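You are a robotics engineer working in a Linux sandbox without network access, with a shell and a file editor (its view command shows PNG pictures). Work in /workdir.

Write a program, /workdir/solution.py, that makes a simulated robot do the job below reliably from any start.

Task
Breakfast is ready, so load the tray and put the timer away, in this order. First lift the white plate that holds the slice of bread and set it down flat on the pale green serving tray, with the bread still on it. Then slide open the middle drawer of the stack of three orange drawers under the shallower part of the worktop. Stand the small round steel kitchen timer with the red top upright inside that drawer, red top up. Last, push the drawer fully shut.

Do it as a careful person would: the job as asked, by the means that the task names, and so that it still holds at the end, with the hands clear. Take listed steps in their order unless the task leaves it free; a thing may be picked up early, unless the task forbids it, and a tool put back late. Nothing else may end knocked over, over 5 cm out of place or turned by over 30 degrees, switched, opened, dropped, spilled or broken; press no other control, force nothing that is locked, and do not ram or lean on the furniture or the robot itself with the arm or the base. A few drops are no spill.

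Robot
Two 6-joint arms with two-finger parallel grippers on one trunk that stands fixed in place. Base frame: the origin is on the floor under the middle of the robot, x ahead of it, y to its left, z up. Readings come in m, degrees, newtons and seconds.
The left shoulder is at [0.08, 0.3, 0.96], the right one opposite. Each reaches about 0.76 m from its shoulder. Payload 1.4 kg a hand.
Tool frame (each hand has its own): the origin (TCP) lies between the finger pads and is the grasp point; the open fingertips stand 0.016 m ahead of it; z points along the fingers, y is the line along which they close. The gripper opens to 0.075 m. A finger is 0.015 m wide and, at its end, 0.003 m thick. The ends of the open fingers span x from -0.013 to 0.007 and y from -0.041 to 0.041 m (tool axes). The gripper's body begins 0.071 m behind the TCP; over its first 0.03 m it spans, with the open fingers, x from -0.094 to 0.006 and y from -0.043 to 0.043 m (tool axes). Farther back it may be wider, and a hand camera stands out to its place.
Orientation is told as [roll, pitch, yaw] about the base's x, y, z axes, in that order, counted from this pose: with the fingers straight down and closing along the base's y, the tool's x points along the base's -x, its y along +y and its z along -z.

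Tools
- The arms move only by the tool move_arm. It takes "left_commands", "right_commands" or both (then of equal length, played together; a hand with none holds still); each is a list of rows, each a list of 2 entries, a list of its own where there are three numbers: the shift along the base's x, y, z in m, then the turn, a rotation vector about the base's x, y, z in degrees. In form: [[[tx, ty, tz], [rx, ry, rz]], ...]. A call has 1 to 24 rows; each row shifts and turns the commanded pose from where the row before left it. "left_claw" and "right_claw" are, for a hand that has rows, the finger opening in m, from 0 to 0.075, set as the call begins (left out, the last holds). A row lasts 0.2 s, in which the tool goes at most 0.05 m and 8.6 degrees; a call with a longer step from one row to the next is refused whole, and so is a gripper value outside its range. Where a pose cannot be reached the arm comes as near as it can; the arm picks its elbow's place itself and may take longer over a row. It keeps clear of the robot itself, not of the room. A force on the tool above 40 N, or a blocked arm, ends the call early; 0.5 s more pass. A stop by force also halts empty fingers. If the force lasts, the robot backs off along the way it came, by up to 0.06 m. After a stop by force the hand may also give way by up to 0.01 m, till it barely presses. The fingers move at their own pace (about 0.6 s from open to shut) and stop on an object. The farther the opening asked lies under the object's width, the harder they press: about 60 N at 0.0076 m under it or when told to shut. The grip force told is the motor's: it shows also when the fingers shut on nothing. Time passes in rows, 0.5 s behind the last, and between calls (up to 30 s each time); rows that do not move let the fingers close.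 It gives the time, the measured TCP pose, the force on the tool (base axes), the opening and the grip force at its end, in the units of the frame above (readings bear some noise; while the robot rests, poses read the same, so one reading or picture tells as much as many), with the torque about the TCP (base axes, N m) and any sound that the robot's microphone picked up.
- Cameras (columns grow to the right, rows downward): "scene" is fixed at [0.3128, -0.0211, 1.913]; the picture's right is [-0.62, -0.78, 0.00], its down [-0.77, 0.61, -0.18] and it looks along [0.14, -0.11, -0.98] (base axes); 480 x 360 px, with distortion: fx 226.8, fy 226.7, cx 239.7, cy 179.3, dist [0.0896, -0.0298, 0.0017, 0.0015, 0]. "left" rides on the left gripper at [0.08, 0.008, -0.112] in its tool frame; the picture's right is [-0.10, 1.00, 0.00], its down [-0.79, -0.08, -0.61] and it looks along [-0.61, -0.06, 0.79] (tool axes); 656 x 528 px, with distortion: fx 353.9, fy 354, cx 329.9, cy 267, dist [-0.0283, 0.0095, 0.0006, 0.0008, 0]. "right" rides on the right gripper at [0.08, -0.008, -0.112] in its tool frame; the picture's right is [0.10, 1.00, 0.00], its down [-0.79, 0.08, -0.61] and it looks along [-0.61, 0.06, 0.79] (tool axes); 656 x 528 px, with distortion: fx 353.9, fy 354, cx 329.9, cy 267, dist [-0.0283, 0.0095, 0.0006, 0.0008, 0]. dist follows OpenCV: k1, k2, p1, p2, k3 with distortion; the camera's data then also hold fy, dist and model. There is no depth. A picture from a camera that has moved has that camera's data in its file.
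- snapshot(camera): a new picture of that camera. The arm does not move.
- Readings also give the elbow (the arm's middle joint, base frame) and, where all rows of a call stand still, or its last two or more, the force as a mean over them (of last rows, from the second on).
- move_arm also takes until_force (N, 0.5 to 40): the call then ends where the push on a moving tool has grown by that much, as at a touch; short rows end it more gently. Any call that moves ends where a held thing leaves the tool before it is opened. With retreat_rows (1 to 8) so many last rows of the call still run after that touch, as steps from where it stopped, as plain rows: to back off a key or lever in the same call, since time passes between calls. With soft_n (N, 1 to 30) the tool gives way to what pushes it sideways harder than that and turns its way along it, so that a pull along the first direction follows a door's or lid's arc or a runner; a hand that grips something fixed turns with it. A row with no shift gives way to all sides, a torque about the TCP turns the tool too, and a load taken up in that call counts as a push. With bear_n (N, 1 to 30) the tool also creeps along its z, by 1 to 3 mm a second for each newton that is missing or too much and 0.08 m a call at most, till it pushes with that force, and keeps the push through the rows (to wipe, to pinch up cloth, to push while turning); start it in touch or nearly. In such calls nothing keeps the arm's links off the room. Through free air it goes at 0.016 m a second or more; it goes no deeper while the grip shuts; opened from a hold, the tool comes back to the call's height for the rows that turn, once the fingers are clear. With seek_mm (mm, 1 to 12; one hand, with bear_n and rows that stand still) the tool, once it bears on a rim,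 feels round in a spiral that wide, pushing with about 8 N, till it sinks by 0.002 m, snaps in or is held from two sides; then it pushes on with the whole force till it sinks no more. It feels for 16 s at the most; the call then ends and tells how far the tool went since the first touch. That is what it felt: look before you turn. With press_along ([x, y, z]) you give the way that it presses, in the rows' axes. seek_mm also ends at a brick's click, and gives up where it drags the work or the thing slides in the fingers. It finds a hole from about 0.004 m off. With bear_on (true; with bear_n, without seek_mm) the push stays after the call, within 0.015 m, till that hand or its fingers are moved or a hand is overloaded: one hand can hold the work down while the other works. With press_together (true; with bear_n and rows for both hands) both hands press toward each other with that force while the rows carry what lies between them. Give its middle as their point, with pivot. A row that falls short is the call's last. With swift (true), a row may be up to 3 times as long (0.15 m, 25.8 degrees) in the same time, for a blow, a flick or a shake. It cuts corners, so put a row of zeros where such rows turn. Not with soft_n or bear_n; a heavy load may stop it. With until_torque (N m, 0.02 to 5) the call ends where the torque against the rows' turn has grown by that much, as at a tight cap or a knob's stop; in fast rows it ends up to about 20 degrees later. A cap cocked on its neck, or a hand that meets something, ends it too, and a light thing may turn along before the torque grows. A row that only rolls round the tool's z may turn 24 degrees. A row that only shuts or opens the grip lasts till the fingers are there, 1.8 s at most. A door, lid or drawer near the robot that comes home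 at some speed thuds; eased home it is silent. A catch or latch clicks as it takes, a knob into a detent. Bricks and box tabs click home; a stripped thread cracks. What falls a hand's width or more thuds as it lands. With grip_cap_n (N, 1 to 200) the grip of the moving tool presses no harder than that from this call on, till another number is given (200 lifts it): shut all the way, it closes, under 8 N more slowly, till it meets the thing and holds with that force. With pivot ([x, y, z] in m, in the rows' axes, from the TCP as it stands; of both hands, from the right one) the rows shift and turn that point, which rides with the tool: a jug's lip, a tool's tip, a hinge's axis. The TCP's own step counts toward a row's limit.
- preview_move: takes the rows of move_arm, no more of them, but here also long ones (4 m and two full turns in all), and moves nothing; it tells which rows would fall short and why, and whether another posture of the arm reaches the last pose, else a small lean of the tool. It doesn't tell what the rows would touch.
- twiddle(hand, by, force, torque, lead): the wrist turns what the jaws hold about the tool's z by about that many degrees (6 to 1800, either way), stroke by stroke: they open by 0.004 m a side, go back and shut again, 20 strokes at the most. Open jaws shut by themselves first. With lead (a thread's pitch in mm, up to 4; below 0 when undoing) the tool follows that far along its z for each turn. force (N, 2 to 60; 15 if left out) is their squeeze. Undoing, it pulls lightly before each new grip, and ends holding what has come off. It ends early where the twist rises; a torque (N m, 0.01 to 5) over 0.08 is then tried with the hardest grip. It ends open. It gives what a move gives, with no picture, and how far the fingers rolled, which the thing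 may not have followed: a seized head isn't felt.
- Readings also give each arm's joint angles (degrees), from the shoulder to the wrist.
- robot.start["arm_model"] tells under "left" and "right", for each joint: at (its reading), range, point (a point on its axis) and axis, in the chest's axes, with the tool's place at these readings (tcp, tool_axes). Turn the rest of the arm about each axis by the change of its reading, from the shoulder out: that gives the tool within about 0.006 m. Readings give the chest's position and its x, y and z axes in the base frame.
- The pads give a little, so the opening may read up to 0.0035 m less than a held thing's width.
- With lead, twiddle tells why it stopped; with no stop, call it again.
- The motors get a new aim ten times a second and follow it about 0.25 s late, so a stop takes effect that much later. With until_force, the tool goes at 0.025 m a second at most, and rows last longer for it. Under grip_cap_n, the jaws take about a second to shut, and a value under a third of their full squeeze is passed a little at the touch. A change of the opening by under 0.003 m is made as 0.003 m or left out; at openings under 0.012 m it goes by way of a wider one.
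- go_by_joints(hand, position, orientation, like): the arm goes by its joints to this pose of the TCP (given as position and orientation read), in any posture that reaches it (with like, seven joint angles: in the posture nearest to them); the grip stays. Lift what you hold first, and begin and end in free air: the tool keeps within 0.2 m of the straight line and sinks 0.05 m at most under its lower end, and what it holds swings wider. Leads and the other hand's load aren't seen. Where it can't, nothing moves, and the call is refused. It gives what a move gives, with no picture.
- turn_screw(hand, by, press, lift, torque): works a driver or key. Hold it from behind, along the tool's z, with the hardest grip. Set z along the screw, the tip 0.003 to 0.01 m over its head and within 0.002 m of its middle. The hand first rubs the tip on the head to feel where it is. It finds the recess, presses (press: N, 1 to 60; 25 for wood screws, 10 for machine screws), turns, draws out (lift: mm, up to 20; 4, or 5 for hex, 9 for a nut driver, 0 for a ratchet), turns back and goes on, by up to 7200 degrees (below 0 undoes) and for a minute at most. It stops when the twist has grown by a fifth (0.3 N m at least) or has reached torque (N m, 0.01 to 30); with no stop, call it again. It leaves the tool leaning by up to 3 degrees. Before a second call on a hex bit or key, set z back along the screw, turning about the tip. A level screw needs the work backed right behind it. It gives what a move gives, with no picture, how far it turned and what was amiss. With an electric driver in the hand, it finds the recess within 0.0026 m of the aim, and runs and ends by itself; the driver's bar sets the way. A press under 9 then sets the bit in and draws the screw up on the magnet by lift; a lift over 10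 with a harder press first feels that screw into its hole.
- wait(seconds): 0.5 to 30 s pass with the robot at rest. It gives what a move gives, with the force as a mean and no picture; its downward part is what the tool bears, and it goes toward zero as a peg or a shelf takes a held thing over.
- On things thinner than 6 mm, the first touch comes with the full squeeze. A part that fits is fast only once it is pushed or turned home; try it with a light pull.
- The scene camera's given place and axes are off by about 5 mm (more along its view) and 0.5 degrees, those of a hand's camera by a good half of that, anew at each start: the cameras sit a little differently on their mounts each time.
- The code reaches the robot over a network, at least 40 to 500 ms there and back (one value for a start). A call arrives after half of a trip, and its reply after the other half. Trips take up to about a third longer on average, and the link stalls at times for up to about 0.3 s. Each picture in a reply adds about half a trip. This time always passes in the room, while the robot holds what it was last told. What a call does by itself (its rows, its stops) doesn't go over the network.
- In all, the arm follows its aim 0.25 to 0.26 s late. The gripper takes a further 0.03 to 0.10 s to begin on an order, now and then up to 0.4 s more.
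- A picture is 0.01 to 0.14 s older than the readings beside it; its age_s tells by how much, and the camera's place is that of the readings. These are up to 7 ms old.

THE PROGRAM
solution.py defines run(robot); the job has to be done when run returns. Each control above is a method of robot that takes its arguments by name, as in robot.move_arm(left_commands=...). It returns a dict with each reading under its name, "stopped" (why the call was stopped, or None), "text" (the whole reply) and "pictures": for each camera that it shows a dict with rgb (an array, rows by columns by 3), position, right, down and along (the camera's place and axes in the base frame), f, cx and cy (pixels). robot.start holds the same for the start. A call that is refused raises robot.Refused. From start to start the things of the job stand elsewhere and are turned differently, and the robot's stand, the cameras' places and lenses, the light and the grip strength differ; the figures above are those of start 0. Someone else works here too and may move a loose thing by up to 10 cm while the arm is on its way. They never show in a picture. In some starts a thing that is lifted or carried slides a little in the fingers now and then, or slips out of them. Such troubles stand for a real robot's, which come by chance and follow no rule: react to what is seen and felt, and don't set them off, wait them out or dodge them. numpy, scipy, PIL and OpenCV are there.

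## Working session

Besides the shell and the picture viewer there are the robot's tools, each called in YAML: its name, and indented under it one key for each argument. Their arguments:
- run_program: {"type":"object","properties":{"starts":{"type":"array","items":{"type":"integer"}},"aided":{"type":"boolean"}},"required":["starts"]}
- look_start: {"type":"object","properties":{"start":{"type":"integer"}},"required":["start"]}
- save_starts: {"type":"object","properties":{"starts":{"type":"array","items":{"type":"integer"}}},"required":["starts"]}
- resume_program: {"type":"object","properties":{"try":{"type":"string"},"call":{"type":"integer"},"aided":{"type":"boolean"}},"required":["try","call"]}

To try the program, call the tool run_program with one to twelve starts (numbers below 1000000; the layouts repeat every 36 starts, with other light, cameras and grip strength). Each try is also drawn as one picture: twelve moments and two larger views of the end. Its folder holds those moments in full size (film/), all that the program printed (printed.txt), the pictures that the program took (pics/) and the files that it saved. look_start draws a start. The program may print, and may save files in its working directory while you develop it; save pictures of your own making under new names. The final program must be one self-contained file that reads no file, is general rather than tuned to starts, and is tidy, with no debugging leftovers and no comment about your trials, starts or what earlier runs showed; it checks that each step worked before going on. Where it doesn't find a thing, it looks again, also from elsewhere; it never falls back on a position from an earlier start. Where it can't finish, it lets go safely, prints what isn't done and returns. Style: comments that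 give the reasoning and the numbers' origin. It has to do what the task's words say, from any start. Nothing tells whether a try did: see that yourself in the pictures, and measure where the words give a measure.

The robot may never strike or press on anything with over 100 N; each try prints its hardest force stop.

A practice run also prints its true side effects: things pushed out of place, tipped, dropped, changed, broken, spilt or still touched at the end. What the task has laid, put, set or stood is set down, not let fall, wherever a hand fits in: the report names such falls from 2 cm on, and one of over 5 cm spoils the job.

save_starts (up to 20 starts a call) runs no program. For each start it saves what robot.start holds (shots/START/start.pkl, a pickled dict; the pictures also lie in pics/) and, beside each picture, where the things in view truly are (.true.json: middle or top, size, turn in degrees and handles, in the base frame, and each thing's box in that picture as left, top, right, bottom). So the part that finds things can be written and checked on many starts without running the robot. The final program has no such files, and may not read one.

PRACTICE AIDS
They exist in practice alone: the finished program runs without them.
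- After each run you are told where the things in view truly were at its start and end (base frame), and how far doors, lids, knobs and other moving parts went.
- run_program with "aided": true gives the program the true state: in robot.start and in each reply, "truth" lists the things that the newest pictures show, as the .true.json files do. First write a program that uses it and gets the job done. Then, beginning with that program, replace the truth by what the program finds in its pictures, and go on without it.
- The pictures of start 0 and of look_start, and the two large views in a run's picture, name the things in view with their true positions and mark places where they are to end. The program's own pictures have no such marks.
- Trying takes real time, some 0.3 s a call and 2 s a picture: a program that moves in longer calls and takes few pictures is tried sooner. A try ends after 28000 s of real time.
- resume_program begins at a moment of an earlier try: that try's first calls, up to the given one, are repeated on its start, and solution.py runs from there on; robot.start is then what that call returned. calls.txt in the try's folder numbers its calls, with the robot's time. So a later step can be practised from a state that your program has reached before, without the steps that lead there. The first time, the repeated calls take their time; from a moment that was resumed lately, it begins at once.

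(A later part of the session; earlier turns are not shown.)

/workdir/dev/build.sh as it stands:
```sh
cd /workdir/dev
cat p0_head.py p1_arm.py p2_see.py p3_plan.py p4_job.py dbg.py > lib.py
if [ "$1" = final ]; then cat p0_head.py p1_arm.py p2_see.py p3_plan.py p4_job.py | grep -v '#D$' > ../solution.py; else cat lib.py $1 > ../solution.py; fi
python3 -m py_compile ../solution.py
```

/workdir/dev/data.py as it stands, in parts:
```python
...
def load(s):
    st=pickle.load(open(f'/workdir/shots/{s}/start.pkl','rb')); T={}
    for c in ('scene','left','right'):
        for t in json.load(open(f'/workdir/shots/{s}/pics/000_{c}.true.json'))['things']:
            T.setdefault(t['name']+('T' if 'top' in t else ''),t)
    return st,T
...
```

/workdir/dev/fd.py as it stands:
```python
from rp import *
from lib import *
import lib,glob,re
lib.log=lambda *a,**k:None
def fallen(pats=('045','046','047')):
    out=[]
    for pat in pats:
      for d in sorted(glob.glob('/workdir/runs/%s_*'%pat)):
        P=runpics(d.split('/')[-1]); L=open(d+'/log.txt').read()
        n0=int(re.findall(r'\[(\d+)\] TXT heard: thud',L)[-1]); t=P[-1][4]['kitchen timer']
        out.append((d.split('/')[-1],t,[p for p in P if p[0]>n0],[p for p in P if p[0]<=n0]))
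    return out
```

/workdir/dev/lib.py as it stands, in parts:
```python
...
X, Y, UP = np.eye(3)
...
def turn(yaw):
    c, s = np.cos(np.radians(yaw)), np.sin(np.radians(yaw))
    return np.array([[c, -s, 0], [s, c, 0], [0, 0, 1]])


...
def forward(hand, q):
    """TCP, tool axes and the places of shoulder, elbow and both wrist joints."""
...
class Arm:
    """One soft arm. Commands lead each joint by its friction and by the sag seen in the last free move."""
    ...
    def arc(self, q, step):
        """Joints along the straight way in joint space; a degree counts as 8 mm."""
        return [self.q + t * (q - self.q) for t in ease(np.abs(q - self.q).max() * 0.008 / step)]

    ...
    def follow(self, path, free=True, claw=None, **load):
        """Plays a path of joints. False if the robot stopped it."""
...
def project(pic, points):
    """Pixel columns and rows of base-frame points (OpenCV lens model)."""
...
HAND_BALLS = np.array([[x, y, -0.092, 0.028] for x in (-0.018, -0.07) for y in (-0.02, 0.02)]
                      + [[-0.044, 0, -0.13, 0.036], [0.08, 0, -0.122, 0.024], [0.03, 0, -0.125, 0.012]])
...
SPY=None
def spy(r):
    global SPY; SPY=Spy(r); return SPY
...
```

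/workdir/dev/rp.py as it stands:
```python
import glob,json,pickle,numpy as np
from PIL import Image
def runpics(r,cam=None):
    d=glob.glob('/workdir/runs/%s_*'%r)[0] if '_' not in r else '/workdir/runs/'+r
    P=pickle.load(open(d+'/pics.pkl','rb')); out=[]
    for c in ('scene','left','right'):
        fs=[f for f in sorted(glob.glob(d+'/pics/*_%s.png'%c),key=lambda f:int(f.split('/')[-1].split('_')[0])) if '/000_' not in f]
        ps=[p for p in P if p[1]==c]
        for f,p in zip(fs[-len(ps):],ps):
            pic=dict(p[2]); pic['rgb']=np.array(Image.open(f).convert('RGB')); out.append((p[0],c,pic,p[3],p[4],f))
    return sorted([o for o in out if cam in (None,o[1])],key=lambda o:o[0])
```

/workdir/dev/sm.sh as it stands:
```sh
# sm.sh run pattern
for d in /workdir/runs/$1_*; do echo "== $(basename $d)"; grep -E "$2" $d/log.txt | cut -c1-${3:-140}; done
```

```bash
cd /workdir/dev; bash sm.sh 050 'STOP|DROPPED|RESULT|plan timer|seek|drag|plan relay' 150; cat ../runs/050_*/printed.txt
```

```text
== 050_start4033
[128] DROPPED [0.272 0.127 0.48 ] tilt 90 
[131] seek [0.1749 0.3849 0.478 ] [0.9931 0.117  0.    ] 0.84 | [0.719, 0.413, 0.48] tilt 90
[133] seek [0.173  0.3874 0.4788] [0.9949 0.1009 0.    ] 0.81 | [0.719, 0.413, 0.48] tilt 90
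[135] seek [0.1467 0.3771 0.4725] [0.9923 0.1242 0.    ] 0.83 | [0.719, 0.413, 0.48] tilt 90
[137] seek [0.1765 0.382  0.4752] [0.9916 0.1295 0.    ] 0.8 | [0.719, 0.413, 0.48] tilt 90
[139] seek [0.1709 0.3909 0.4778] [0.9956 0.0933 0.    ] 0.85 | [0.719, 0.413, 0.48] tilt 90
[141] seek [0.0642 0.0294 0.9405] [ 0.9989 -0.0463  0.    ] 0.8 | [0.719, 0.413, 0.48] tilt 90
[143] plan timer [0.1709 0.3909 0.452 ] [0.9956 0.0933 0.    ] none 
[143] plan drag -0.0338 left [ 0.7218  0.2567 -0.6428] [-0.3351  0.9422  0.    ] 
[143] RESULT FAIL the timer is out of reach [0.272 0.127 0.48 ] tilt 90 
== 050_start4035
[91] DROPPED [-0.087  0.36   0.469] tilt 7 
[92] plan timer [-0.0802  0.3701  0.452 ] [0. 0. 1.] none 
[92] plan drag 0.004 left [ 0.4849  0.1221 -0.866 ] [-0.4211 -0.8353 -0.3536] 
[97] drag from [0.5962 0.0658 0.4839] 2.22 | [0.59, 0.066, 0.469] tilt 7
[111] drag touch [0.5955 0.0605 0.531 ] | [0.592, 0.065, 0.47] tilt 7
[112] dragged [0.5604 0.0047 0.536 ] | [0.593, 0.063, 0.469] tilt 7
[119] plan timer [-0.0764  0.3692  0.452 ] [0. 0. 1.] none 
[119] plan drag 0.0057 left [ 0.4849  0.1221 -0.866 ] [-0.4211 -0.8353 -0.3536] 
[123] drag from [0.5989 0.0657 0.4836] 2.3 | [0.593, 0.063, 0.469] tilt 7
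[134] drag touch [0.5918 0.0633 0.5316] | [0.594, 0.062, 0.469] tilt 7
[135] dragged [0.5593 0.0135 0.5258] | [0.596, 0.057, 0.469] tilt 7
[142] plan timer [-0.0703  0.3671  0.452 ] [0. 0. 1.] none 
[142] plan drag 0.0037 right [ 0.4488  0.6208 -0.6428] [ 0.8104 -0.5858 -0.    ] 
[147] drag from [0.6017 0.0702 0.4791] 2.17 | [0.596, 0.057, 0.469] tilt 7
[155] drag touch [0.5919 0.0661 0.5306] | [0.596, 0.057, 0.469] tilt 7
[156] dragged [ 0.5602 -0.0314  0.4922] | [0.594, 0.05, 0.47] tilt 8
[163] plan timer [-0.0671  0.3632  0.452 ] [0. 0. 1.] none 
[163] plan drag 0.0136 right [ 0.4488  0.6208 -0.6428] [ 0.8104 -0.5858 -0.    ] 
[168] drag from [0.5998 0.0611 0.481 ] 2.05 | [0.594, 0.05, 0.47] tilt 8
[176] drag touch [0.5953 0.06   0.5302] | [0.594, 0.05, 0.47] tilt 8
[177] dragged [ 0.5849 -0.0317  0.5114] | [0.587, 0.02, 0.485] tilt 57
[187] seek [-0.0469  0.3094  0.4673] [-0.1554 -0.9879  0.    ] 1.83 | [0.582, 0.007, 0.483] tilt 90
[190] plan timer [-0.0469  0.3094  0.452 ] [-0.1554 -0.9879  0.    ] none 
[190] plan drag 0.0439 right [ 0.4488  0.6208 -0.6428] [ 0.3068 -0.7826 -0.5417] 
[195] drag from [0.5842 0.0098 0.4791] 2.47 | [0.582, 0.007, 0.483] tilt 90
[202] drag touch [0.582 0.007 0.531] | [0.582, 0.007, 0.483] tilt 90
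[203] dragged [ 0.568  -0.0831  0.4992] | [0.585, -0.007, 0.483] tilt 91
[214] seek [-0.0445  0.2984  0.4683] [-0.7633 -0.646   0.    ] 2.26 | [0.585, -0.007, 0.483] tilt 91
[217] plan timer [-0.0445  0.2984  0.452 ] [-0.7633 -0.646   0.    ] -25/15 r(40,50)>(-31,50) l90@195 
[217] plan drag 0.0477 right [ 0.3766  0.5209 -0.766 ] [ 0.2557 -0.8532 -0.4545] 
[223] drag from [0.5784 0.0006 0.4758] 2.19 | [0.585, -0.007, 0.483] tilt 91
[228] drag touch [ 0.5735 -0.0019  0.5318] | [0.586, -0.007, 0.482] tilt 90
[229] dragged [ 0.5746 -0.0911  0.5114] | [0.597, -0.045, 0.483] tilt 90
[240] seek [-0.0145  0.2833  0.4691] [-0.9686 -0.2487  0.    ] 2.18 | [0.597, -0.045, 0.483] tilt 90
[243] plan timer [-0.0145  0.2833  0.452 ] [-0.9686 -0.2487  0.    ] 3/1 r(14,50)>(134,-25) l15 
[293] RESULT ok [0.055 0.167 0.47 ] tilt 0 
[316] DROPPED [-0.146  0.256  0.482] tilt 82 
[320] seek [0.1052 0.3194 0.4835] [ 0.7778 -0.6285  0.    ] 0.74 | [0.474, 0.036, 0.482] tilt 82
[322] seek [-0.1436  0.2639  0.4752] [ 0.9488 -0.316   0.    ] 2.03 | [0.474, 0.036, 0.482] tilt 82
[325] plan timer [-0.1423  0.2639  0.452 ] [ 0.9488 -0.316   0.    ] -23/0 r(72,45)>(-1,25) l90@-44 
[325] plan drag 0.0257 right [ 0.1367  0.481  -0.866 ] [-0.8476 -0.3958 -0.3536] 
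[329] drag from [0.4834 0.0405 0.4853] 1.57 | [0.474, 0.036, 0.482] tilt 82
[338] drag touch [0.4804 0.0389 0.5316] | [0.476, 0.037, 0.481] tilt 83
[339] dragged [ 0.5164 -0.0314  0.5271] | [0.487, 0.001, 0.484] tilt 92
[349] seek [-0.0334  0.3106  0.4792] [ 0.  0. -1.] 0.77 | [0.487, 0.001, 0.484] tilt 92
[351] seek [-0.1077  0.253   0.4716] [ 0.9886 -0.1509  0.    ] 1.69 | [0.487, 0.001, 0.484] tilt 92
[354] plan timer [-0.1077  0.253   0.452 ] [ 0.9886 -0.1509  0.    ] -37/-5 r(-99,-15)>(74,30) l90@209 
[354] plan drag 0.0427 right [-0.0464  0.6411 -0.766 ] [ 0.0553 -0.764  -0.6428] 
[358] drag from [0.4992 0.0152 0.4762] 1.83 | [0.487, 0.001, 0.484] tilt 92
[363] drag touch [0.4995 0.0069 0.5389] | [0.487, 0.001, 0.484] tilt 92
[364] dragged [ 0.5442 -0.0594  0.5428] | [0.487, 0.001, 0.484] tilt 92
[365] STOP stopped in row 4 (right hand): the arm was blocked (forearm on something outside); the commanded pose is now the measured one 
[374] seek [0.1081 0.3214 0.4826] [ 0.7765 -0.6302  0.    ] 0.76 | [0.487, 0.001, 0.484] tilt 92
[376] seek [-0.1074  0.2534  0.4728] [ 0.988  -0.1541  0.    ] 1.71 | [0.487, 0.001, 0.484] tilt 92
[379] plan timer [-0.1074  0.2534  0.452 ] [ 0.988  -0.1541  0.    ] -37/-5 r(-99,-15)>(74,30) l90@209 
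[379] plan drag 0.0418 right [-0.0464  0.6411 -0.766 ] [ 0.0553 -0.764  -0.6428] 
[383] drag from [0.4975 0.0168 0.4759] 1.85 | [0.487, 0.001, 0.484] tilt 92
[389] drag touch [0.4959 0.0122 0.5319] | [0.488, 0.003, 0.483] tilt 92
[390] dragged [ 0.5318 -0.0583  0.5244] | [0.467, -0.097, 0.483] tilt 90
[391] STOP stopped in row 4 (right hand): the arm was blocked; the commanded pose is now the measured one 
[392] STOP stopped in row 5 (right hand): the arm was blocked; the commanded pose is now the measured one 
[400] seek [-0.0447  0.1688  0.4702] [ 0.9888 -0.1494  0.    ] 1.33 | [0.467, -0.097, 0.483] tilt 90
[403] plan timer [-0.0447  0.1688  0.452 ] [ 0.9888 -0.1494  0.    ] 1/0 r(-9,10)>(134,-10) l110@180 
[456] seek [0.0621 0.1608 0.4731] [-0.6054  0.7959  0.    ] 2.12 | [0.555, -0.193, 0.483] tilt 90
[459] plan timer [0.0621 0.1608 0.452 ] [-0.6054  0.7959  0.    ] 2/4 r(-53,45)>(134,-20) l25 
[506] RESULT ok [0.05  0.166 0.47 ] tilt 0 
[530] DROPPED [0.017 0.374 0.756] tilt 44 
[534] seek [-0.0324  0.3092  0.4774] [ 0.  0. -1.] 0.75 | [0.672, 0.002, 0.756] tilt 44
[536] seek [-0.1508  0.3863  0.4869] [ 0.  0. -1.] 2.22 | [0.672, 0.002, 0.756] tilt 44
[539] plan timer [-0.1423  0.3863  0.452 ] [ 0.  0. -1.] none 
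[539] plan drag -0.0147 left [ 0.4138  0.2806 -0.866 ] [-0.7168 -0.486  -0.5   ] 
[546] drag from [0.5745 0.1177 0.4806] 1.71 | [0.575, 0.121, 0.494] tilt 180
[547] STOP stopped in row 10 (left hand): the arm was blocked (hand on something outside); the commanded pose is now the measured one 
[550] drag touch [0.5758 0.047  0.6355] | [0.617, 0.079, 0.494] tilt 180
[551] dragged [0.5831 0.0335 0.656 ] | [0.617, 0.079, 0.494] tilt 180
[561] seek [-0.1012  0.3908  0.4745] [ 0.  0. -1.] 0.9 | [0.623, 0.073, 0.494] tilt 180
[563] seek [-0.1027  0.3883  0.4867] [ 0.  0. -1.] 2.02 | [0.623, 0.073, 0.494] tilt 180
[566] plan timer [-0.1027  0.3883  0.452 ] [ 0.  0. -1.] none 
[566] plan drag -0.006 left [ 0.4849  0.1221 -0.866 ] [0.4211 0.8353 0.3536] 
[570] STOP stopped in row 9 (left hand): the arm was blocked (hand on something outside); the commanded pose is now the measured one 
[571] drag from [0.6234 0.1496 0.4818] 0.35 | [0.646, 0.05, 0.494] tilt 180
[578] seek [-0.0541  0.4139  0.4844] [ 0.8917 -0.4527  0.    ] 1.02 | [0.646, 0.05, 0.494] tilt 180
[580] seek [-0.0736  0.392   0.4786] [ 0.  0. -1.] 1.9 | [0.646, 0.05, 0.494] tilt 180
[583] plan timer [-0.0736  0.392   0.452 ] [ 0.  0. -1.] none 
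[583] plan drag -0.0063 left [ 0.6233  0.157  -0.766 ] [-0.3526 -0.818  -0.4545] 
[587] STOP stopped in row 8 (left hand): the arm was blocked (hand on something outside); the commanded pose is now the measured one 
[588] drag from [0.6447 0.055  0.4853] 1.66 | [0.643, 0.052, 0.494] tilt 180
[589] STOP stopped in row 15 (left hand): the arm was blocked (hand on something outside); the commanded pose is now the measured one 
[590] drag touch [ 0.6822 -0.0454  0.6809] | [0.708, -0.012, 0.494] tilt 180
[592] dragged [ 0.5857 -0.0316  0.6554] | [0.662, 0.034, 0.494] tilt 180
[602] seek [0.0981 0.319  0.4856] [ 0.7886 -0.6149  0.    ] 0.74 | [0.568, 0.128, 0.494] tilt 180
[604] seek [-0.1568  0.3855  0.4869] [ 0.  0. -1.] 2.26 | [0.568, 0.128, 0.494] tilt 180
[607] plan timer [-0.1423  0.3855  0.452 ] [ 0.  0. -1.] none 
[607] plan drag -0.0147 left [ 0.4138  0.2806 -0.866 ] [-0.7168 -0.486  -0.5   ] 
[614] drag from [0.5701 0.1201 0.4847] 1.88 | [0.573, 0.123, 0.494] tilt 180
[615] STOP stopped in row 11 (left hand): the arm was blocked (hand on something outside); the commanded pose is now the measured one 
[617] drag touch [0.5935 0.0338 0.6427] | [0.621, 0.074, 0.494] tilt 180
[618] dragged [0.5698 0.0141 0.6396] | [0.621, 0.074, 0.494] tilt 180
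[628] seek [-0.0997  0.3934  0.4694] [ 0.  0. -1.] 0.85 | [0.607, 0.089, 0.494] tilt 180
[630] seek [-0.1018  0.3897  0.4825] [ 0.  0. -1.] 2.04 | [0.607, 0.089, 0.494] tilt 180
[633] plan timer [-0.1018  0.3897  0.452 ] [ 0.  0. -1.] none 
[633] plan drag -0.0052 left [ 0.4849  0.1221 -0.866 ] [0.4211 0.8353 0.3536] 
[637] STOP stopped in row 9 (left hand): the arm was blocked (hand on something outside); the commanded pose is now the measured one 
[638] drag from [0.6214 0.1536 0.4568] 0.4 | [0.648, 0.048, 0.494] tilt 180
[645] seek [-0.0695  0.3866  0.4796] [ 0.  0. -1.] 0.77 | [0.631, 0.065, 0.494] tilt 180
[647] seek [-0.0683  0.3922  0.4807] [ 0.  0. -1.] 1.87 | [0.631, 0.065, 0.494] tilt 180
[650] plan timer [-0.0683  0.3922  0.452 ] [ 0.  0. -1.] none 
[650] plan drag -0.004 left [ 0.6233  0.157  -0.766 ] [-0.3526 -0.818  -0.4545] 
[654] STOP stopped in row 8 (left hand): the arm was blocked (hand on something outside); the commanded pose is now the measured one 
[655] drag from [0.6488 0.0488 0.4876] 1.62 | [0.649, 0.047, 0.494] tilt 180
[656] STOP stopped in row 15 (left hand): the arm was blocked (hand on something outside); the commanded pose is now the measured one 
[657] drag touch [ 0.6849 -0.0363  0.6794] | [0.707, -0.011, 0.494] tilt 180
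[658] dragged [ 0.5933 -0.0228  0.656 ] | [0.707, -0.011, 0.494] tilt 180
[668] seek [0.1093 0.3221 0.4797] [ 0.7834 -0.6215  0.    ] 0.75 | [0.62, 0.076, 0.494] tilt 180
[670] seek [-0.1478  0.3848  0.49  ] [ 0.  0. -1.] 2.22 | [0.62, 0.076, 0.494] tilt 180
[673] plan timer [-0.1423  0.3848  0.452 ] [ 0.  0. -1.] none 
[673] plan drag -0.0147 left [ 0.4138  0.2806 -0.866 ] [-0.7168 -0.486  -0.5   ] 
[680] drag from [0.5777 0.1133 0.4819] 1.78 | [0.58, 0.116, 0.494] tilt 180
[681] STOP stopped in row 12 (left hand): the arm was blocked (hand on something outside); the commanded pose is now the measured one 
[684] drag touch [0.5994 0.0247 0.6419] | [0.638, 0.058, 0.494] tilt 180
[685] dragged [0.6041 0.0129 0.6421] | [0.646, 0.05, 0.494] tilt 180
[691] RESULT FAIL the left arm met something on its way [-0.058  0.388  0.494] tilt 180 
== 050_start4038
[91] DROPPED [0.096 0.32  0.483] tilt 91 
[94] seek [-0.0607  0.3737  0.4867] [ 0.  0. -1.] 0.6 | [0.587, 0.37, 0.483] tilt 91
[96] seek [0.1089 0.3085 0.4826] [ 0.2201 -0.9755  0.    ] 1.28 | [0.587, 0.37, 0.483] tilt 91
[98] plan timer [0.1089 0.3085 0.452 ] [ 0.2201 -0.9755  0.    ] 39/35 l(13,35)>(-45,25) l90@-135 
[142] seek [-0.0418  0.3712  0.4911] [ 0.  0. -1.] 0.56 | [0.553, 0.306, 0.483] tilt 90
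[144] seek [0.0655 0.2476 0.47  ] [-0.6921 -0.7218  0.    ] 1.69 | [0.553, 0.306, 0.483] tilt 90
[146] plan timer [0.0655 0.2476 0.452 ] [-0.6921 -0.7218  0.    ] 22/21 l(46,35)>(-105,-35) l20 
[204] RESULT ok [-0.032  0.297  0.47 ] tilt 0 
[226] DROPPED [0.023 0.212 0.47 ] tilt 0 
[227] plan timer [0.0149 0.2126 0.452 ] [0. 0. 1.] 35/39 l(-45,20)>(0,20) l0 
[270] RESULT ok [0.046 0.293 0.47 ] tilt 0 
[292] DROPPED [-0.056  0.227  0.47 ] tilt 1 
[293] plan timer [-0.0611  0.2278  0.452 ] [0. 0. 1.] 31/30 l(-60,0)>(90,0) l0 
[338] RESULT ok [0.007 0.293 0.47 ] tilt 0 
== 050_start4040
[95] DROPPED [-0.144  0.305  0.483] tilt 48 
[98] seek [-0.1371  0.2905  0.4911] [0.9793 0.2026 0.    ] 1.36 | [0.314, 0.206, 0.483] tilt 48
[100] plan timer [-0.1317  0.2905  0.452 ] [0.9793 0.2026 0.    ] -14/24 l(12,-30)>(90,-30) l90@90 
[100] plan drag 0.0459 left [-0.4693  0.1725 -0.866 ] [-0.345  -0.9386  0.    ] 
[103] drag from [0.3165 0.2322 0.4368] 1.41 | [0.314, 0.206, 0.483] tilt 48
[128] seek [-0.1355  0.2338  0.4699] [ 0.292  -0.9564  0.    ] 1.73 | [0.315, 0.16, 0.482] tilt 85
[130] plan timer [-0.1317  0.2338  0.452 ] [ 0.292  -0.9564  0.    ] -5/35 l(17,-30)>(-60,25) l90@-150 
[130] plan drag 0.0459 left [-0.4704 -0.1695 -0.866 ] [-0.3391  0.9408 -0.    ] 
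[137] drag from [0.3234 0.1447 0.4857] 1.36 | [0.315, 0.16, 0.482] tilt 85
[152] drag touch [0.3287 0.1465 0.5206] | [0.315, 0.16, 0.481] tilt 86
[153] dragged [0.4146 0.1512 0.5282] | [0.315, 0.16, 0.481] tilt 85
[156] STOP stopped in row 8 (left hand): the arm was blocked; the commanded pose is now the measured one 
[162] seek [-0.1369  0.2338  0.4736] [ 0.2351 -0.972   0.    ] 1.71 | [0.315, 0.16, 0.481] tilt 85
[164] plan timer [-0.1317  0.2338  0.452 ] [ 0.2351 -0.972   0.    ] -5/35 l(14,-30)>(-60,25) l90@-150 
[164] plan drag 0.0459 left [-0.4704 -0.1695 -0.866 ] [-0.3391  0.9408 -0.    ] 
[168] drag from [0.3223 0.1427 0.4845] 1.3 | [0.314, 0.16, 0.481] tilt 85
[185] drag touch [0.3265 0.1467 0.5207] | [0.314, 0.16, 0.481] tilt 86
[186] dragged [0.4117 0.1515 0.5218] | [0.313, 0.158, 0.481] tilt 86
[190] STOP stopped in row 4 (left hand): the arm was blocked; the commanded pose is now the measured one 
[190] RESULT FAIL the left arm met something on its way [-0.144  0.257  0.481] tilt 86 
[191] STOP stopped in row 3 (left hand): the arm was blocked; the commanded pose is now the measured one 
== 050_start4052
[81] DROPPED [-0.096  0.348  0.471] tilt 7 
[82] plan timer [-0.0733  0.3601  0.452 ] [0. 0. 1.] 8/28 l(-46,-25)>(59,-25) l0 
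[83] STOP stopped in row 19 (left hand): the arm was blocked; the commanded pose is now the measured one 
[83] RESULT FAIL the left arm met something on its way [-0.096  0.348  0.471] tilt 7 
== 050_start4063
Traceback (most recent call last):
  File "solution.py", line 1425, in run
    job.stow_timer(); log('RESULT ok', tt(job))
    ~~~~~~~~~~~~~~^^
  File "solution.py", line 1312, in stow_timer
    if (not plan or plan.taking < -0.005) and self.drag_timer(inside[0]):
                                              ~~~~~~~~~~~~~~~^^^^^^^^^^^
  File "solution.py", line 1222, in drag_timer
    self.back_off(arm)
    ~~~~~~~~~~~~~^^^^^
  File "solution.py", line 693, in back_off
    self.park(arm)
    ~~~~~~~~~^^^^^
  File "solution.py", line 675, in park
    self.travel(arm, parked(arm.hand))
    ~~~~~~~~~~~^^^^^^^^^^^^^^^^^^^^^^^
  File "solution.py", line 667, in travel
    raise Unfinished('the %s arm met something on its way' % arm.hand)
<run_path>.Unfinished: the left arm met something on its way

During handling of the above exception, another exception occurred:

Traceback (most recent call last):
  File "solution.py", line 1427, in run
    log('RESULT FAIL', e, tt(job)); job.give_up(); break
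                                    ~~~~~~~~~~~^^
  File "solution.py", line 706, in give_up
    self.back_off(arm)
    ~~~~~~~~~~~~~^^^^^
  File "solution.py", line 693, in back_off
    self.park(arm)
    ~~~~~~~~~^^^^^
  File "solution.py", line 675, in park
    self.travel(arm, parked(arm.hand))
    ~~~~~~~~~~~^^^^^^^^^^^^^^^^^^^^^^^
  File "solution.py", line 667, in travel
    raise Unfinished('the %s arm met something on its way' % arm.hand)
<run_path>.Unfinished: the left arm met something on its way
Traceback (most recent call last):
  File "solution.py", line 1425, in run
    job.stow_timer(); log('RESULT ok', tt(job))
    ~~~~~~~~~~~~~~^^
  File "solution.py", line 1312, in stow_timer
    if (not plan or plan.taking < -0.005) and self.drag_timer(inside[0]):
                                              ~~~~~~~~~~~~~~~^^^^^^^^^^^
  File "solution.py", line 1222, in drag_timer
    self.back_off(arm)
    ~~~~~~~~~~~~~^^^^^
  File "solution.py", line 693, in back_off
    self.park(arm)
    ~~~~~~~~~^^^^^
  File "solution.py", line 675, in park
    self.travel(arm, parked(arm.hand))
    ~~~~~~~~~~~^^^^^^^^^^^^^^^^^^^^^^^
  File "solution.py", line 667, in travel
    raise Unfinished('the %s arm met something on its way' % arm.hand)
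<run_path>.Unfinished: the left arm met something on its way

During handling of the above exception, another exception occurred:

Traceback (most recent call last):
  File "solution.py", line 1427, in run
    log('RESULT FAIL', e, tt(job)); job.give_up(); break
                                    ~~~~~~~~~~~^^
  File "solution.py", line 706, in give_up
    self.back_off(arm)
    ~~~~~~~~~~~~~^^^^^
  File "solution.py", line 693, in back_off
    self.park(arm)
    ~~~~~~~~~^^^^^
  File "solution.py", line 675, in park
    self.travel(arm, parked(arm.hand))
    ~~~~~~~~~~~^^^^^^^^^^^^^^^^^^^^^^^
  File "solution.py", line 667, in travel
    raise Unfinished('the %s arm met something on its way' % arm.hand)
<run_path>.Unfinished: the left arm met something on its way
Traceback (most recent call last):
  File "solution.py", line 1424, in run
    drop(job, rng); job.look('scene'); log('DROPPED', tt(job))
    ~~~~^^^^^^^^^^
  File "solution.py", line 1401, in drop
    plan = job.plan_timer(inside); arm = plan.arm
                                         ^^^^^^^^
AttributeError: 'NoneType' object has no attribute 'arm'
```

```bash
cd /workdir/dev; cat > t16.py <<'E'
from fd import *
for name,t,after,before in fallen():
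    T=after[-1][4] if after else before[-1][4]
    d=T['linen drawer']; 
    c=np.array(t['centre']); 
    p=T['side plate']['centre']
    print(name, np.round([c[0]-(p[0]-0.198), c[1]-(p[1]+0.153)],3), c[2], t['tilt'], d.get('now'))
E
python3 t16.py; cd ../runs/050_start4052; tail -5 trace.txt | cut -c1-220; grep -v feel log.txt | tail -5; cd ../050_start4040;  grep -A1 -E '^(15[3-7]|18[6-9]|19[01]) ' trace.txt | cut -c1-200
```

```text
045_start4004 [0.069 0.156] 0.497 179 0.3429
045_start4008 [0.005 0.109] 0.494 180 0.3571
045_start4010 [0.043 0.1  ] 0.466 0 0.3661
045_start4011 [0.012 0.095] 0.466 0 0.378
045_start4016 [0.035 0.096] 0.48 90 0.2959
045_start4017 [-0.019  0.178] 0.47 0 0.3647
045_start4018 [-0.01  0.2 ] 0.47 0 0.3571
045_start4021 [0.002 0.23 ] 0.47 0 0.3415
046_start4022 [0.041 0.33 ] 0.483 86 0.3564
047_start4023 [0.285 0.132] 0.48 90 0.3626
047_start4025 [-0.02   0.275] 0.482 89 0.3594
047_start4026 [0.089 0.221] 0.47 0 0.3472
047_start4027 [-0.081  0.238] 0.47 1 0.3768
047_start4028 [0.064 0.228] 0.497 178 0.3534
047_start4029 [0.071 0.203] 0.47 0 0.3472
047_start4032 [-0.054  0.282] 0.47 0 0.3664
047_start4033 [0.026 0.305] 0.483 89 0.3669
047_start4034 [-0.088  0.11 ] 0.48 90 0.3787
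047_start4035 [0.306 0.227] 0.482 90 0.3704
83 move_arm left 20 t 138.5 p [0.3865, 0.2786, 0.7955] q [11.3, 50.0, 0.0, 83.7, 65.6, 99.5, -21.0] F [-1.4, 0.6, 0.0] w 0.075
   lag 0.061 [-0.005 -0.048 -0.037] ang 13.2 [-9.4  9.  -5.4  0.8  1.3  2.6] STOP
84 move_arm left 19 t 143.0 p [0.1086, 0.5574, 0.9944] q [-79.1, -25.7, 0.0, 125.5, 44.4, 90.7, 1.2] F [0.5, -0.9, -1.8] w 0.075
   lag 0.003 [-0.003  0.     0.   ] ang 0.4 [ 1.2 -0.  -0.   0.  -1.   0.8] None
85 go_by_joints left 0 t 143.7 p [0.1058, 0.5572, 0.9932] q [-79.6, -25.5, 0.0, 125.5, 44.6, 90.4, 0.1] F [1.0, -1.8, -0.4] w 0.075
[82] plan timer [-0.0733  0.3601  0.452 ] [0. 0. 1.] 8/28 l(-46,-25)>(59,-25) l0 
[82] travel left [-20.  58.  79.  66.  10.  23.] direct 
[83] STOP stopped in row 19 (left hand): the arm was blocked; the commanded pose is now the measured one 
[83] RESULT FAIL the left arm met something on its way [-0.096  0.348  0.471] tilt 7 
[83] travel left [ 80. -25. 125.  45.   0.   0.] direct 
153 move_arm left 17 t 331.3 p [0.4146, 0.1512, 0.5282] q [20.3, 108.4, 0.0, 25.7, 65.2, 72.3, -54.6] F [-8.9, 2.0, 7.2] w 0.0
   lag 0.006 [ 0.003  0.002 -0.005] ang 0.7 [ 0.3  1.1 -1.6 -0.2  0.3  0.2] None
154 move_arm left 5 t 333.2 p [0.4194, 0.1497, 0.5745] q [19.9, 104.0, 0.0, 24.8, 73.4, 71.4, -54.2] F [4.7, -2.7, -2.7] w 0.0
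   lag 0.005 [ 0.001 -0.     0.005] ang 0.8 [ 0.2  0.2 -1.4  1.6 -0.4 -0.2] None
155 move_arm left 3 t 334.7 p [0.4168, 0.1505, 0.5733] q [19.8, 104.2, 0.0, 24.8, 73.7, 71.3, -54.2] F [0.9, -1.3, -2.8] w 0.0
   lag 0.008 [ 0.006 -0.002  0.004] ang 1.2 [ 0.2 -0.6 -0.3 -0.2 -0.3 -0.2] None
156 move_arm left 15 t 337.1 p [0.3857, 0.1602, 0.6376] q [20.1, 88.6, 0.0, 46.8, 74.9, 71.3, -54.2] F [11.8, -3.8, -7.5] w 0.0
   lag 0.138 [ 0.041 -0.012  0.131] ang 9.6 [  0.4 -20.6   5.5   5.5   0.2   0.4] STOP
157 move_arm left 12 t 340.8 p [0.3171, 0.1934, 0.8706] q [21.6, 36.0, 0.0, 90.0, 78.6, 78.3, -42.5] F [5.5, -1.3, -0.4] w 0.0
   lag 0.005 [-0.004  0.002  0.001] ang 0.8 [-0.  -0.5  0.9  0.1  0.1 -0.4] None
--
186 move_arm left 16 t 422.7 p [0.4117, 0.1515, 0.5218] q [20.4, 108.8, 0.0, 26.3, 63.9, 72.1, -54.9] F [-7.4, 2.5, 5.4] w 0.0
   lag 0.003 [-0.     0.003 -0.002] ang 0.5 [ 0.3  1.7 -3.   1.7  0.3  0. ] None
187 move_arm left 5 t 424.6 p [0.4009, 0.1557, 0.562] q [20.0, 105.9, 0.0, 25.5, 73.9, 71.3, -54.2] F [7.3, -2.5, -7.7] w 0.0
   lag 0.015 [ 0.012 -0.005  0.008] ang 2.0 [ 0.2 -0.5 -2.1  0.6 -0.6 -0.2] None
188 move_arm left 3 t 426.1 p [0.4084, 0.1521, 0.5696] q [20.0, 104.5, 0.0, 26.0, 73.7, 71.3, -54.2] F [-0.7, 0.3, 0.5] w 0.0
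   lag 0.005 [-0.004  0.002 -0.002] ang 1.1 [ 0.3  0.8 -0.7  0.6 -0.5 -0.1] None
189 move_arm left 15 t 430.0 p [0.3972, 0.1574, 0.757] q [19.9, 67.3, 0.0, 59.4, 79.5, 71.3, -54.4] F [6.7, -2.4, -2.9] w 0.0
   lag 0.007 [0.002 0.001 0.006] ang 0.5 [ 0.2 -0.9 -0.   0.5  0.   0.2] None
190 move_arm left 24 t 431.7 p [0.4038, 0.187, 0.7749] q [15.4, 62.9, 0.0, 63.3, 78.6, 72.3, -51.7] F [0.1, -0.9, -0.4] w 0.0
   lag 0.407 [-0.124  0.343  0.182] ang 100.3 [ 95.7 -88.4  62.2 -34.2  17.9 -51.8] STOP
191 move_arm left 24 t 433.1 p [0.403, 0.1979, 0.7782] q [13.8, 61.5, 0.0, 65.3, 77.9, 72.6, -50.7] F [-5.8, 0.6, 0.2] w 0.0
   lag 0.419 [-0.152  0.343  0.187] ang 106.6 [ 94.1 -87.   60.2 -33.5  17.6 -50.8] STOP
```

```bash
cd /workdir/dev; cat > r2.py <<'E'

def run(robot):
    robot = spy(robot)
    arm = Arm(robot, 'left')
    goal = np.array([-20., 58, 79, 66, 10, 23])
    path = arm.arc(goal, 0.045)
    poses=[forward('left', arm.q)[:2]]+[forward('left', q)[:2] for q in path]
    rows=[[(b[0]-a[0]).tolist(), Rotation.from_matrix(b[1]@a[1].T).as_rotvec(degrees=True).tolist()] for a,b in zip(poses,poses[1:])]
    print(robot.r.preview_move(left_commands=rows[:24])['text'])
    arm.follow(path); print(SPY.last['text'])
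    print(arm.q)
    for k in range(2):
        path = arm.arc(goal, 0.015)
        poses=[forward('left', arm.q)[:2]]+[forward('left', q)[:2] for q in path]
        rows=[[(b[0]-a[0]).tolist(), Rotation.from_matrix(b[1]@a[1].T).as_rotvec(degrees=True).tolist()] for a,b in zip(poses,poses[1:])]
        print(robot.r.preview_move(left_commands=rows[:24])['text'])
        arm.follow(path); print(SPY.last['text'][:200])
        print(arm.q)
    robot.snapshot(camera='scene')
E
bash build.sh r2.py
```

```text
(no output)
```

resume_program:
  try: "050_start4052"
  call: 82

```text
start 4052: the program ran to its end; ended at 129 s after 7 calls; force stops 0; side effects: timer was dropped, not set down; timer doesn't lie flat; kitchen timer was let fall 50 cm into its place; picture: runs/051_start4052/film.png
truly, at the start (base frame, m): side plate middle [0.6, -0.26, 0.924], turned -90.0 degrees; serving tray top [0.634, -0.606, 0.917], turned 5.0 degrees; linen drawer middle [0.763, 0.142, 0.535], slid to 0.0 (shut 0.0, open 0.4); kitchen timer middle [0.445, -0.16, 0.931], turned -90.0 degrees; dial middle [0.445, -0.16, 0.962], turned to 0.0 degrees (shut 0.0, open 355.0); slice of bread middle [0.599, -0.26, 0.927]; utensil drawer middle [0.607, -0.383, 0.767], slid to 0.0 (shut 0.0, open 0.4); cutlery drawer middle [0.766, 0.142, 0.767], slid to 0.0 (shut 0.0, open 0.4); serving tray middle [0.634, -0.606, 0.923], turned 4.0 degrees
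truly, at the end (base frame, m): side plate middle [0.6, -0.26, 0.924], turned -90.0 degrees; serving tray top [0.634, -0.606, 0.917], turned 5.0 degrees; linen drawer middle [0.441, 0.142, 0.535], slid to 0.3212 (shut 0.0, open 0.4); kitchen timer middle [0.331, 0.249, 0.471], turned -55.0 degrees; inside of the linen drawer top [0.489, 0.142, 0.449], turned -90.0 degrees; dial middle [0.329, 0.252, 0.501], turned to 1.2 degrees (shut 0.0, open 355.0); disposal switch middle [0.58, 0.433, 0.77], turned to -7.0 degrees (shut -7.0, open 7.0); tea towel middle [0.479, 0.144, 0.452], its own corners [[0.312, 0.258, 0.45], [0.314, 0.253, 0.451], [0.32, 0.254, 0.451], [0.325, 0.254, 0.452]], 26% lying open; cutlery drawer middle [0.766, 0.142, 0.767], slid to -0.0 (shut 0.0, open 0.4)
truly, parts that move: linen drawer slides from 0 (shut) to 400 (open) mm: 0 at the start, 0 to 321.2 on the way, 321.2 at the end; dial turns from 0 (shut) to 355 (open) degrees: 0 at the start, 0 to 1.4 on the way, 1.2 at the end; utensil drawer slides from 0 (shut) to 400 (open) mm: 0 at the start, 0 to 0 on the way, 0 at the end; cutlery drawer slides from 0 (shut) to 400 (open) mm: 0 at the start, 0 to 0 on the way, -0 at the end; pan drawer slides from 0 (shut) to 400 (open) mm: 0 at the start, 0 to 0 on the way, 0 at the end; disposal switch turns from -7 (shut) to 7 (open) degrees: -7 at the start, -7 to -7 on the way, -7 at the end
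every row is in reach
t: 126.2
left_position: [0.377, 0.252, 0.7828]
left_orientation: [-0.7, 26.1, -41.6]
left_wrist_force: [0.5, -1.6, -1.0]
left_torque: [0.03, 0.06, 0.01]
left_width: 0.075
left_grasp_force: 0.1
left_joint angles: [16.8, 54.8, 0.0, 80.5, 68.9, 100.0, -22.5]
left_elbow: [0.286, 0.2321, 1.1121]
right_position: [0.1052, -0.5575, 0.9932]
right_orientation: [0.0, -34.7, -80.0]
right_wrist_force: [-0.1, -0.9, 1.0]
right_torque: [0.01, 0.02, 0.0]
right_width: 0.075
right_grasp_force: 0.2
right_joint angles: [-80.1, -24.9, 0.0, 124.9, 45.3, 89.9, 0.0]
right_elbow: [0.0441, -0.21, 1.1989]
left joints allow a turn about the tool's z of: [90.0, -140.0]
the left forearm leant on something, up to 46 N
chest position: [0.0, 0.0001, 0.9601]
chest axes: [[1.0, 0.0, 0.0], [0.0, 1.0, 0.0], [0.0, 0.0, 1.0]]
stops so far: 1
stopped in row 20 (left hand): the arm was blocked; the commanded pose is now the measured one
[-16.773   54.8622  80.4005  68.9808   9.9984  22.5121]
every row is in reach
t: 127.6
left_position: [0.3862, 0.2301, 0.762]
left_orientation: [0.2, 23.8, -45.0]
left_wrist_force: [-1.8, 0.9, 1.3]
left_torque: [-0.01, 0.04, -0.01]
left_width: 0.075
left_grasp_force: 0.0
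left_j
[-20.0106  57.5794  78.9397  65.191    9.9996  23.1094]
every row is in reach
t: 128.8
left_position: [0.3776, 0.233, 0.7624]
left_orientation: [-0.7, 25.7, -45.2]
left_wrist_force: [0.2, -0.2, 0.7]
left_torque: [-0.02, -0.02, -0.02]
left_width: 0.075
left_grasp_force: 0.1
left
[-20.0189  57.8119  79.6286  66.3715   9.9881  22.9104]
```

```bash
cd /workdir/runs; cat 051*/printed.txt | cut -c1-400 | grep -v '^right'
```

```text
every row is in reach
t: 126.2
left_position: [0.377, 0.252, 0.7828]
left_orientation: [-0.7, 26.1, -41.6]
left_wrist_force: [0.5, -1.6, -1.0]
left_torque: [0.03, 0.06, 0.01]
left_width: 0.075
left_grasp_force: 0.1
left_joint angles: [16.8, 54.8, 0.0, 80.5, 68.9, 100.0, -22.5]
left_elbow: [0.286, 0.2321, 1.1121]
left joints allow a turn about the tool's z of: [90.0, -140.0]
the left forearm leant on something, up to 46 N
chest position: [0.0, 0.0001, 0.9601]
chest axes: [[1.0, 0.0, 0.0], [0.0, 1.0, 0.0], [0.0, 0.0, 1.0]]
stops so far: 1
stopped in row 20 (left hand): the arm was blocked; the commanded pose is now the measured one
[-16.773   54.8622  80.4005  68.9808   9.9984  22.5121]
every row is in reach
t: 127.6
left_position: [0.3862, 0.2301, 0.762]
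left_orientation: [0.2, 23.8, -45.0]
left_wrist_force: [-1.8, 0.9, 1.3]
left_torque: [-0.01, 0.04, -0.01]
left_width: 0.075
left_grasp_force: 0.0
left_j
[-20.0106  57.5794  78.9397  65.191    9.9996  23.1094]
every row is in reach
t: 128.8
left_position: [0.3776, 0.233, 0.7624]
left_orientation: [-0.7, 25.7, -45.2]
left_wrist_force: [0.2, -0.2, 0.7]
left_torque: [-0.02, -0.02, -0.02]
left_width: 0.075
left_grasp_force: 0.1
left
[-20.0189  57.8119  79.6286  66.3715   9.9881  22.9104]
```

```bash
cd /workdir/runs/051_start4052; ls film pics; python3 -c "
from PIL import Image
import glob
for f in sorted(glob.glob('film/*')): print(f, Image.open(f).size)
print(Image.open('film.png').size)"
```

```text
film:
00_0s.png
01_15s.png
02_26s.png
03_37s.png
04_48s.png
05_59s.png
06_77s.png
07_95s.png
08_107s.png
09_121s.png
10_129s.png
11_129s.png

pics:
102_scene.json
102_scene.png
110_scene.json
110_scene.png
film/00_0s.png (640, 400)
film/01_15s.png (640, 400)
film/02_26s.png (640, 400)
film/03_37s.png (640, 400)
film/04_48s.png (640, 400)
film/05_59s.png (640, 400)
film/06_77s.png (640, 400)
film/07_95s.png (640, 400)
film/08_107s.png (640, 400)
film/09_121s.png (640, 400)
film/10_129s.png (640, 400)
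film/11_129s.png (640, 400)
(1280, 1000)
```

```bash
cd /workdir/runs/051_start4052; python3 -c "
from PIL import Image
a=Image.open('film/11_129s.png').convert('RGB'); b=Image.open('pics/110_scene.png').convert('RGB'); c=Image.open('film/01_15s.png').convert('RGB')
o=Image.new('RGB',(1500,800))
o.paste(a.resize((1280,800),Image.LANCZOS).crop((300,50,1000,850)),(0,0)); o.paste(b.crop((110,60,310,260)).resize((800,800),Image.LANCZOS),(700,0)); o.save('/workdir/pics/t.png')"
```

```text
(no output)
```

View /workdir/pics/t.png

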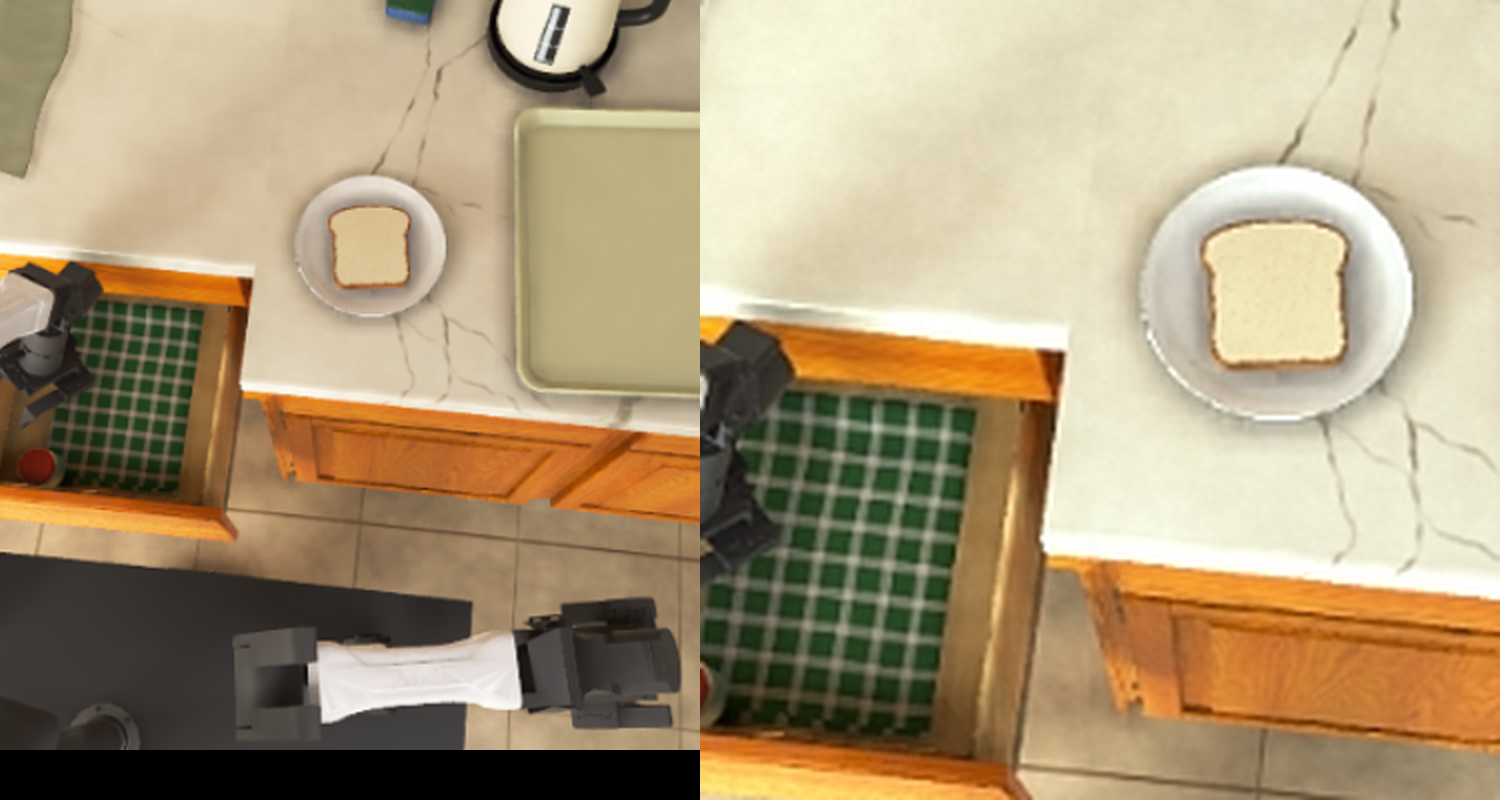

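```bash
cd /workdir/dev; cat > t17.py <<'E'
from lib import *
import json
from PIL import Image
pic=json.load(open('/workdir/runs/051_start4052/pics/110_scene.json')); print(pic.keys())
im=np.array(Image.open('/workdir/runs/051_start4052/pics/110_scene.png').convert('RGB'))
S=8
big=cv2.resize(im,None,fx=S,fy=S,interpolation=cv2.INTER_CUBIC)
q=np.array([-20.0189,57.8119,79.6286,66.3715,9.9881,22.9104])
p,a,J=forward('left',q)
out=turn(q[0])@X; s=np.radians(q[1]+q[2]+q[3]-90); o=np.sin(s)*out+np.cos(s)*UP
def circ(c,r,col):
    u,v=project(pic,c[None]); d=(c-pic['position'])@np.array(pic['along'])
    cv2.circle(big,(int((u[0]+.5)*S),int((v[0]+.5)*S)),int(r/d*pic['f']*S),col,1)
for c,r in zip(J[1:],(0.05,0.04,0.04)): circ(c,r,(255,0,0))
for d in (0.04,0.06,0.08,0.1,0.12): circ(J[3]+d*o,0.002,(0,255,255))
circ(J[3]+0.075*o,0.035,(255,255,0))
for b in HAND_BALLS: circ(p+a@b[:3],b[3],(0,255,0))
u,v=project(pic,J[3][None]); u,v=int(u[0]*S),int(v[0]*S)
Image.fromarray(big[max(0,v-400):v+400,max(0,u-450):u+450]).save('/workdir/pics/t.png')
E
python3 t17.py
```

```text
dict_keys(['position', 'right', 'down', 'along', 'f', 'cx', 'cy', 'fy', 'dist', 'model', 'age_s'])
```

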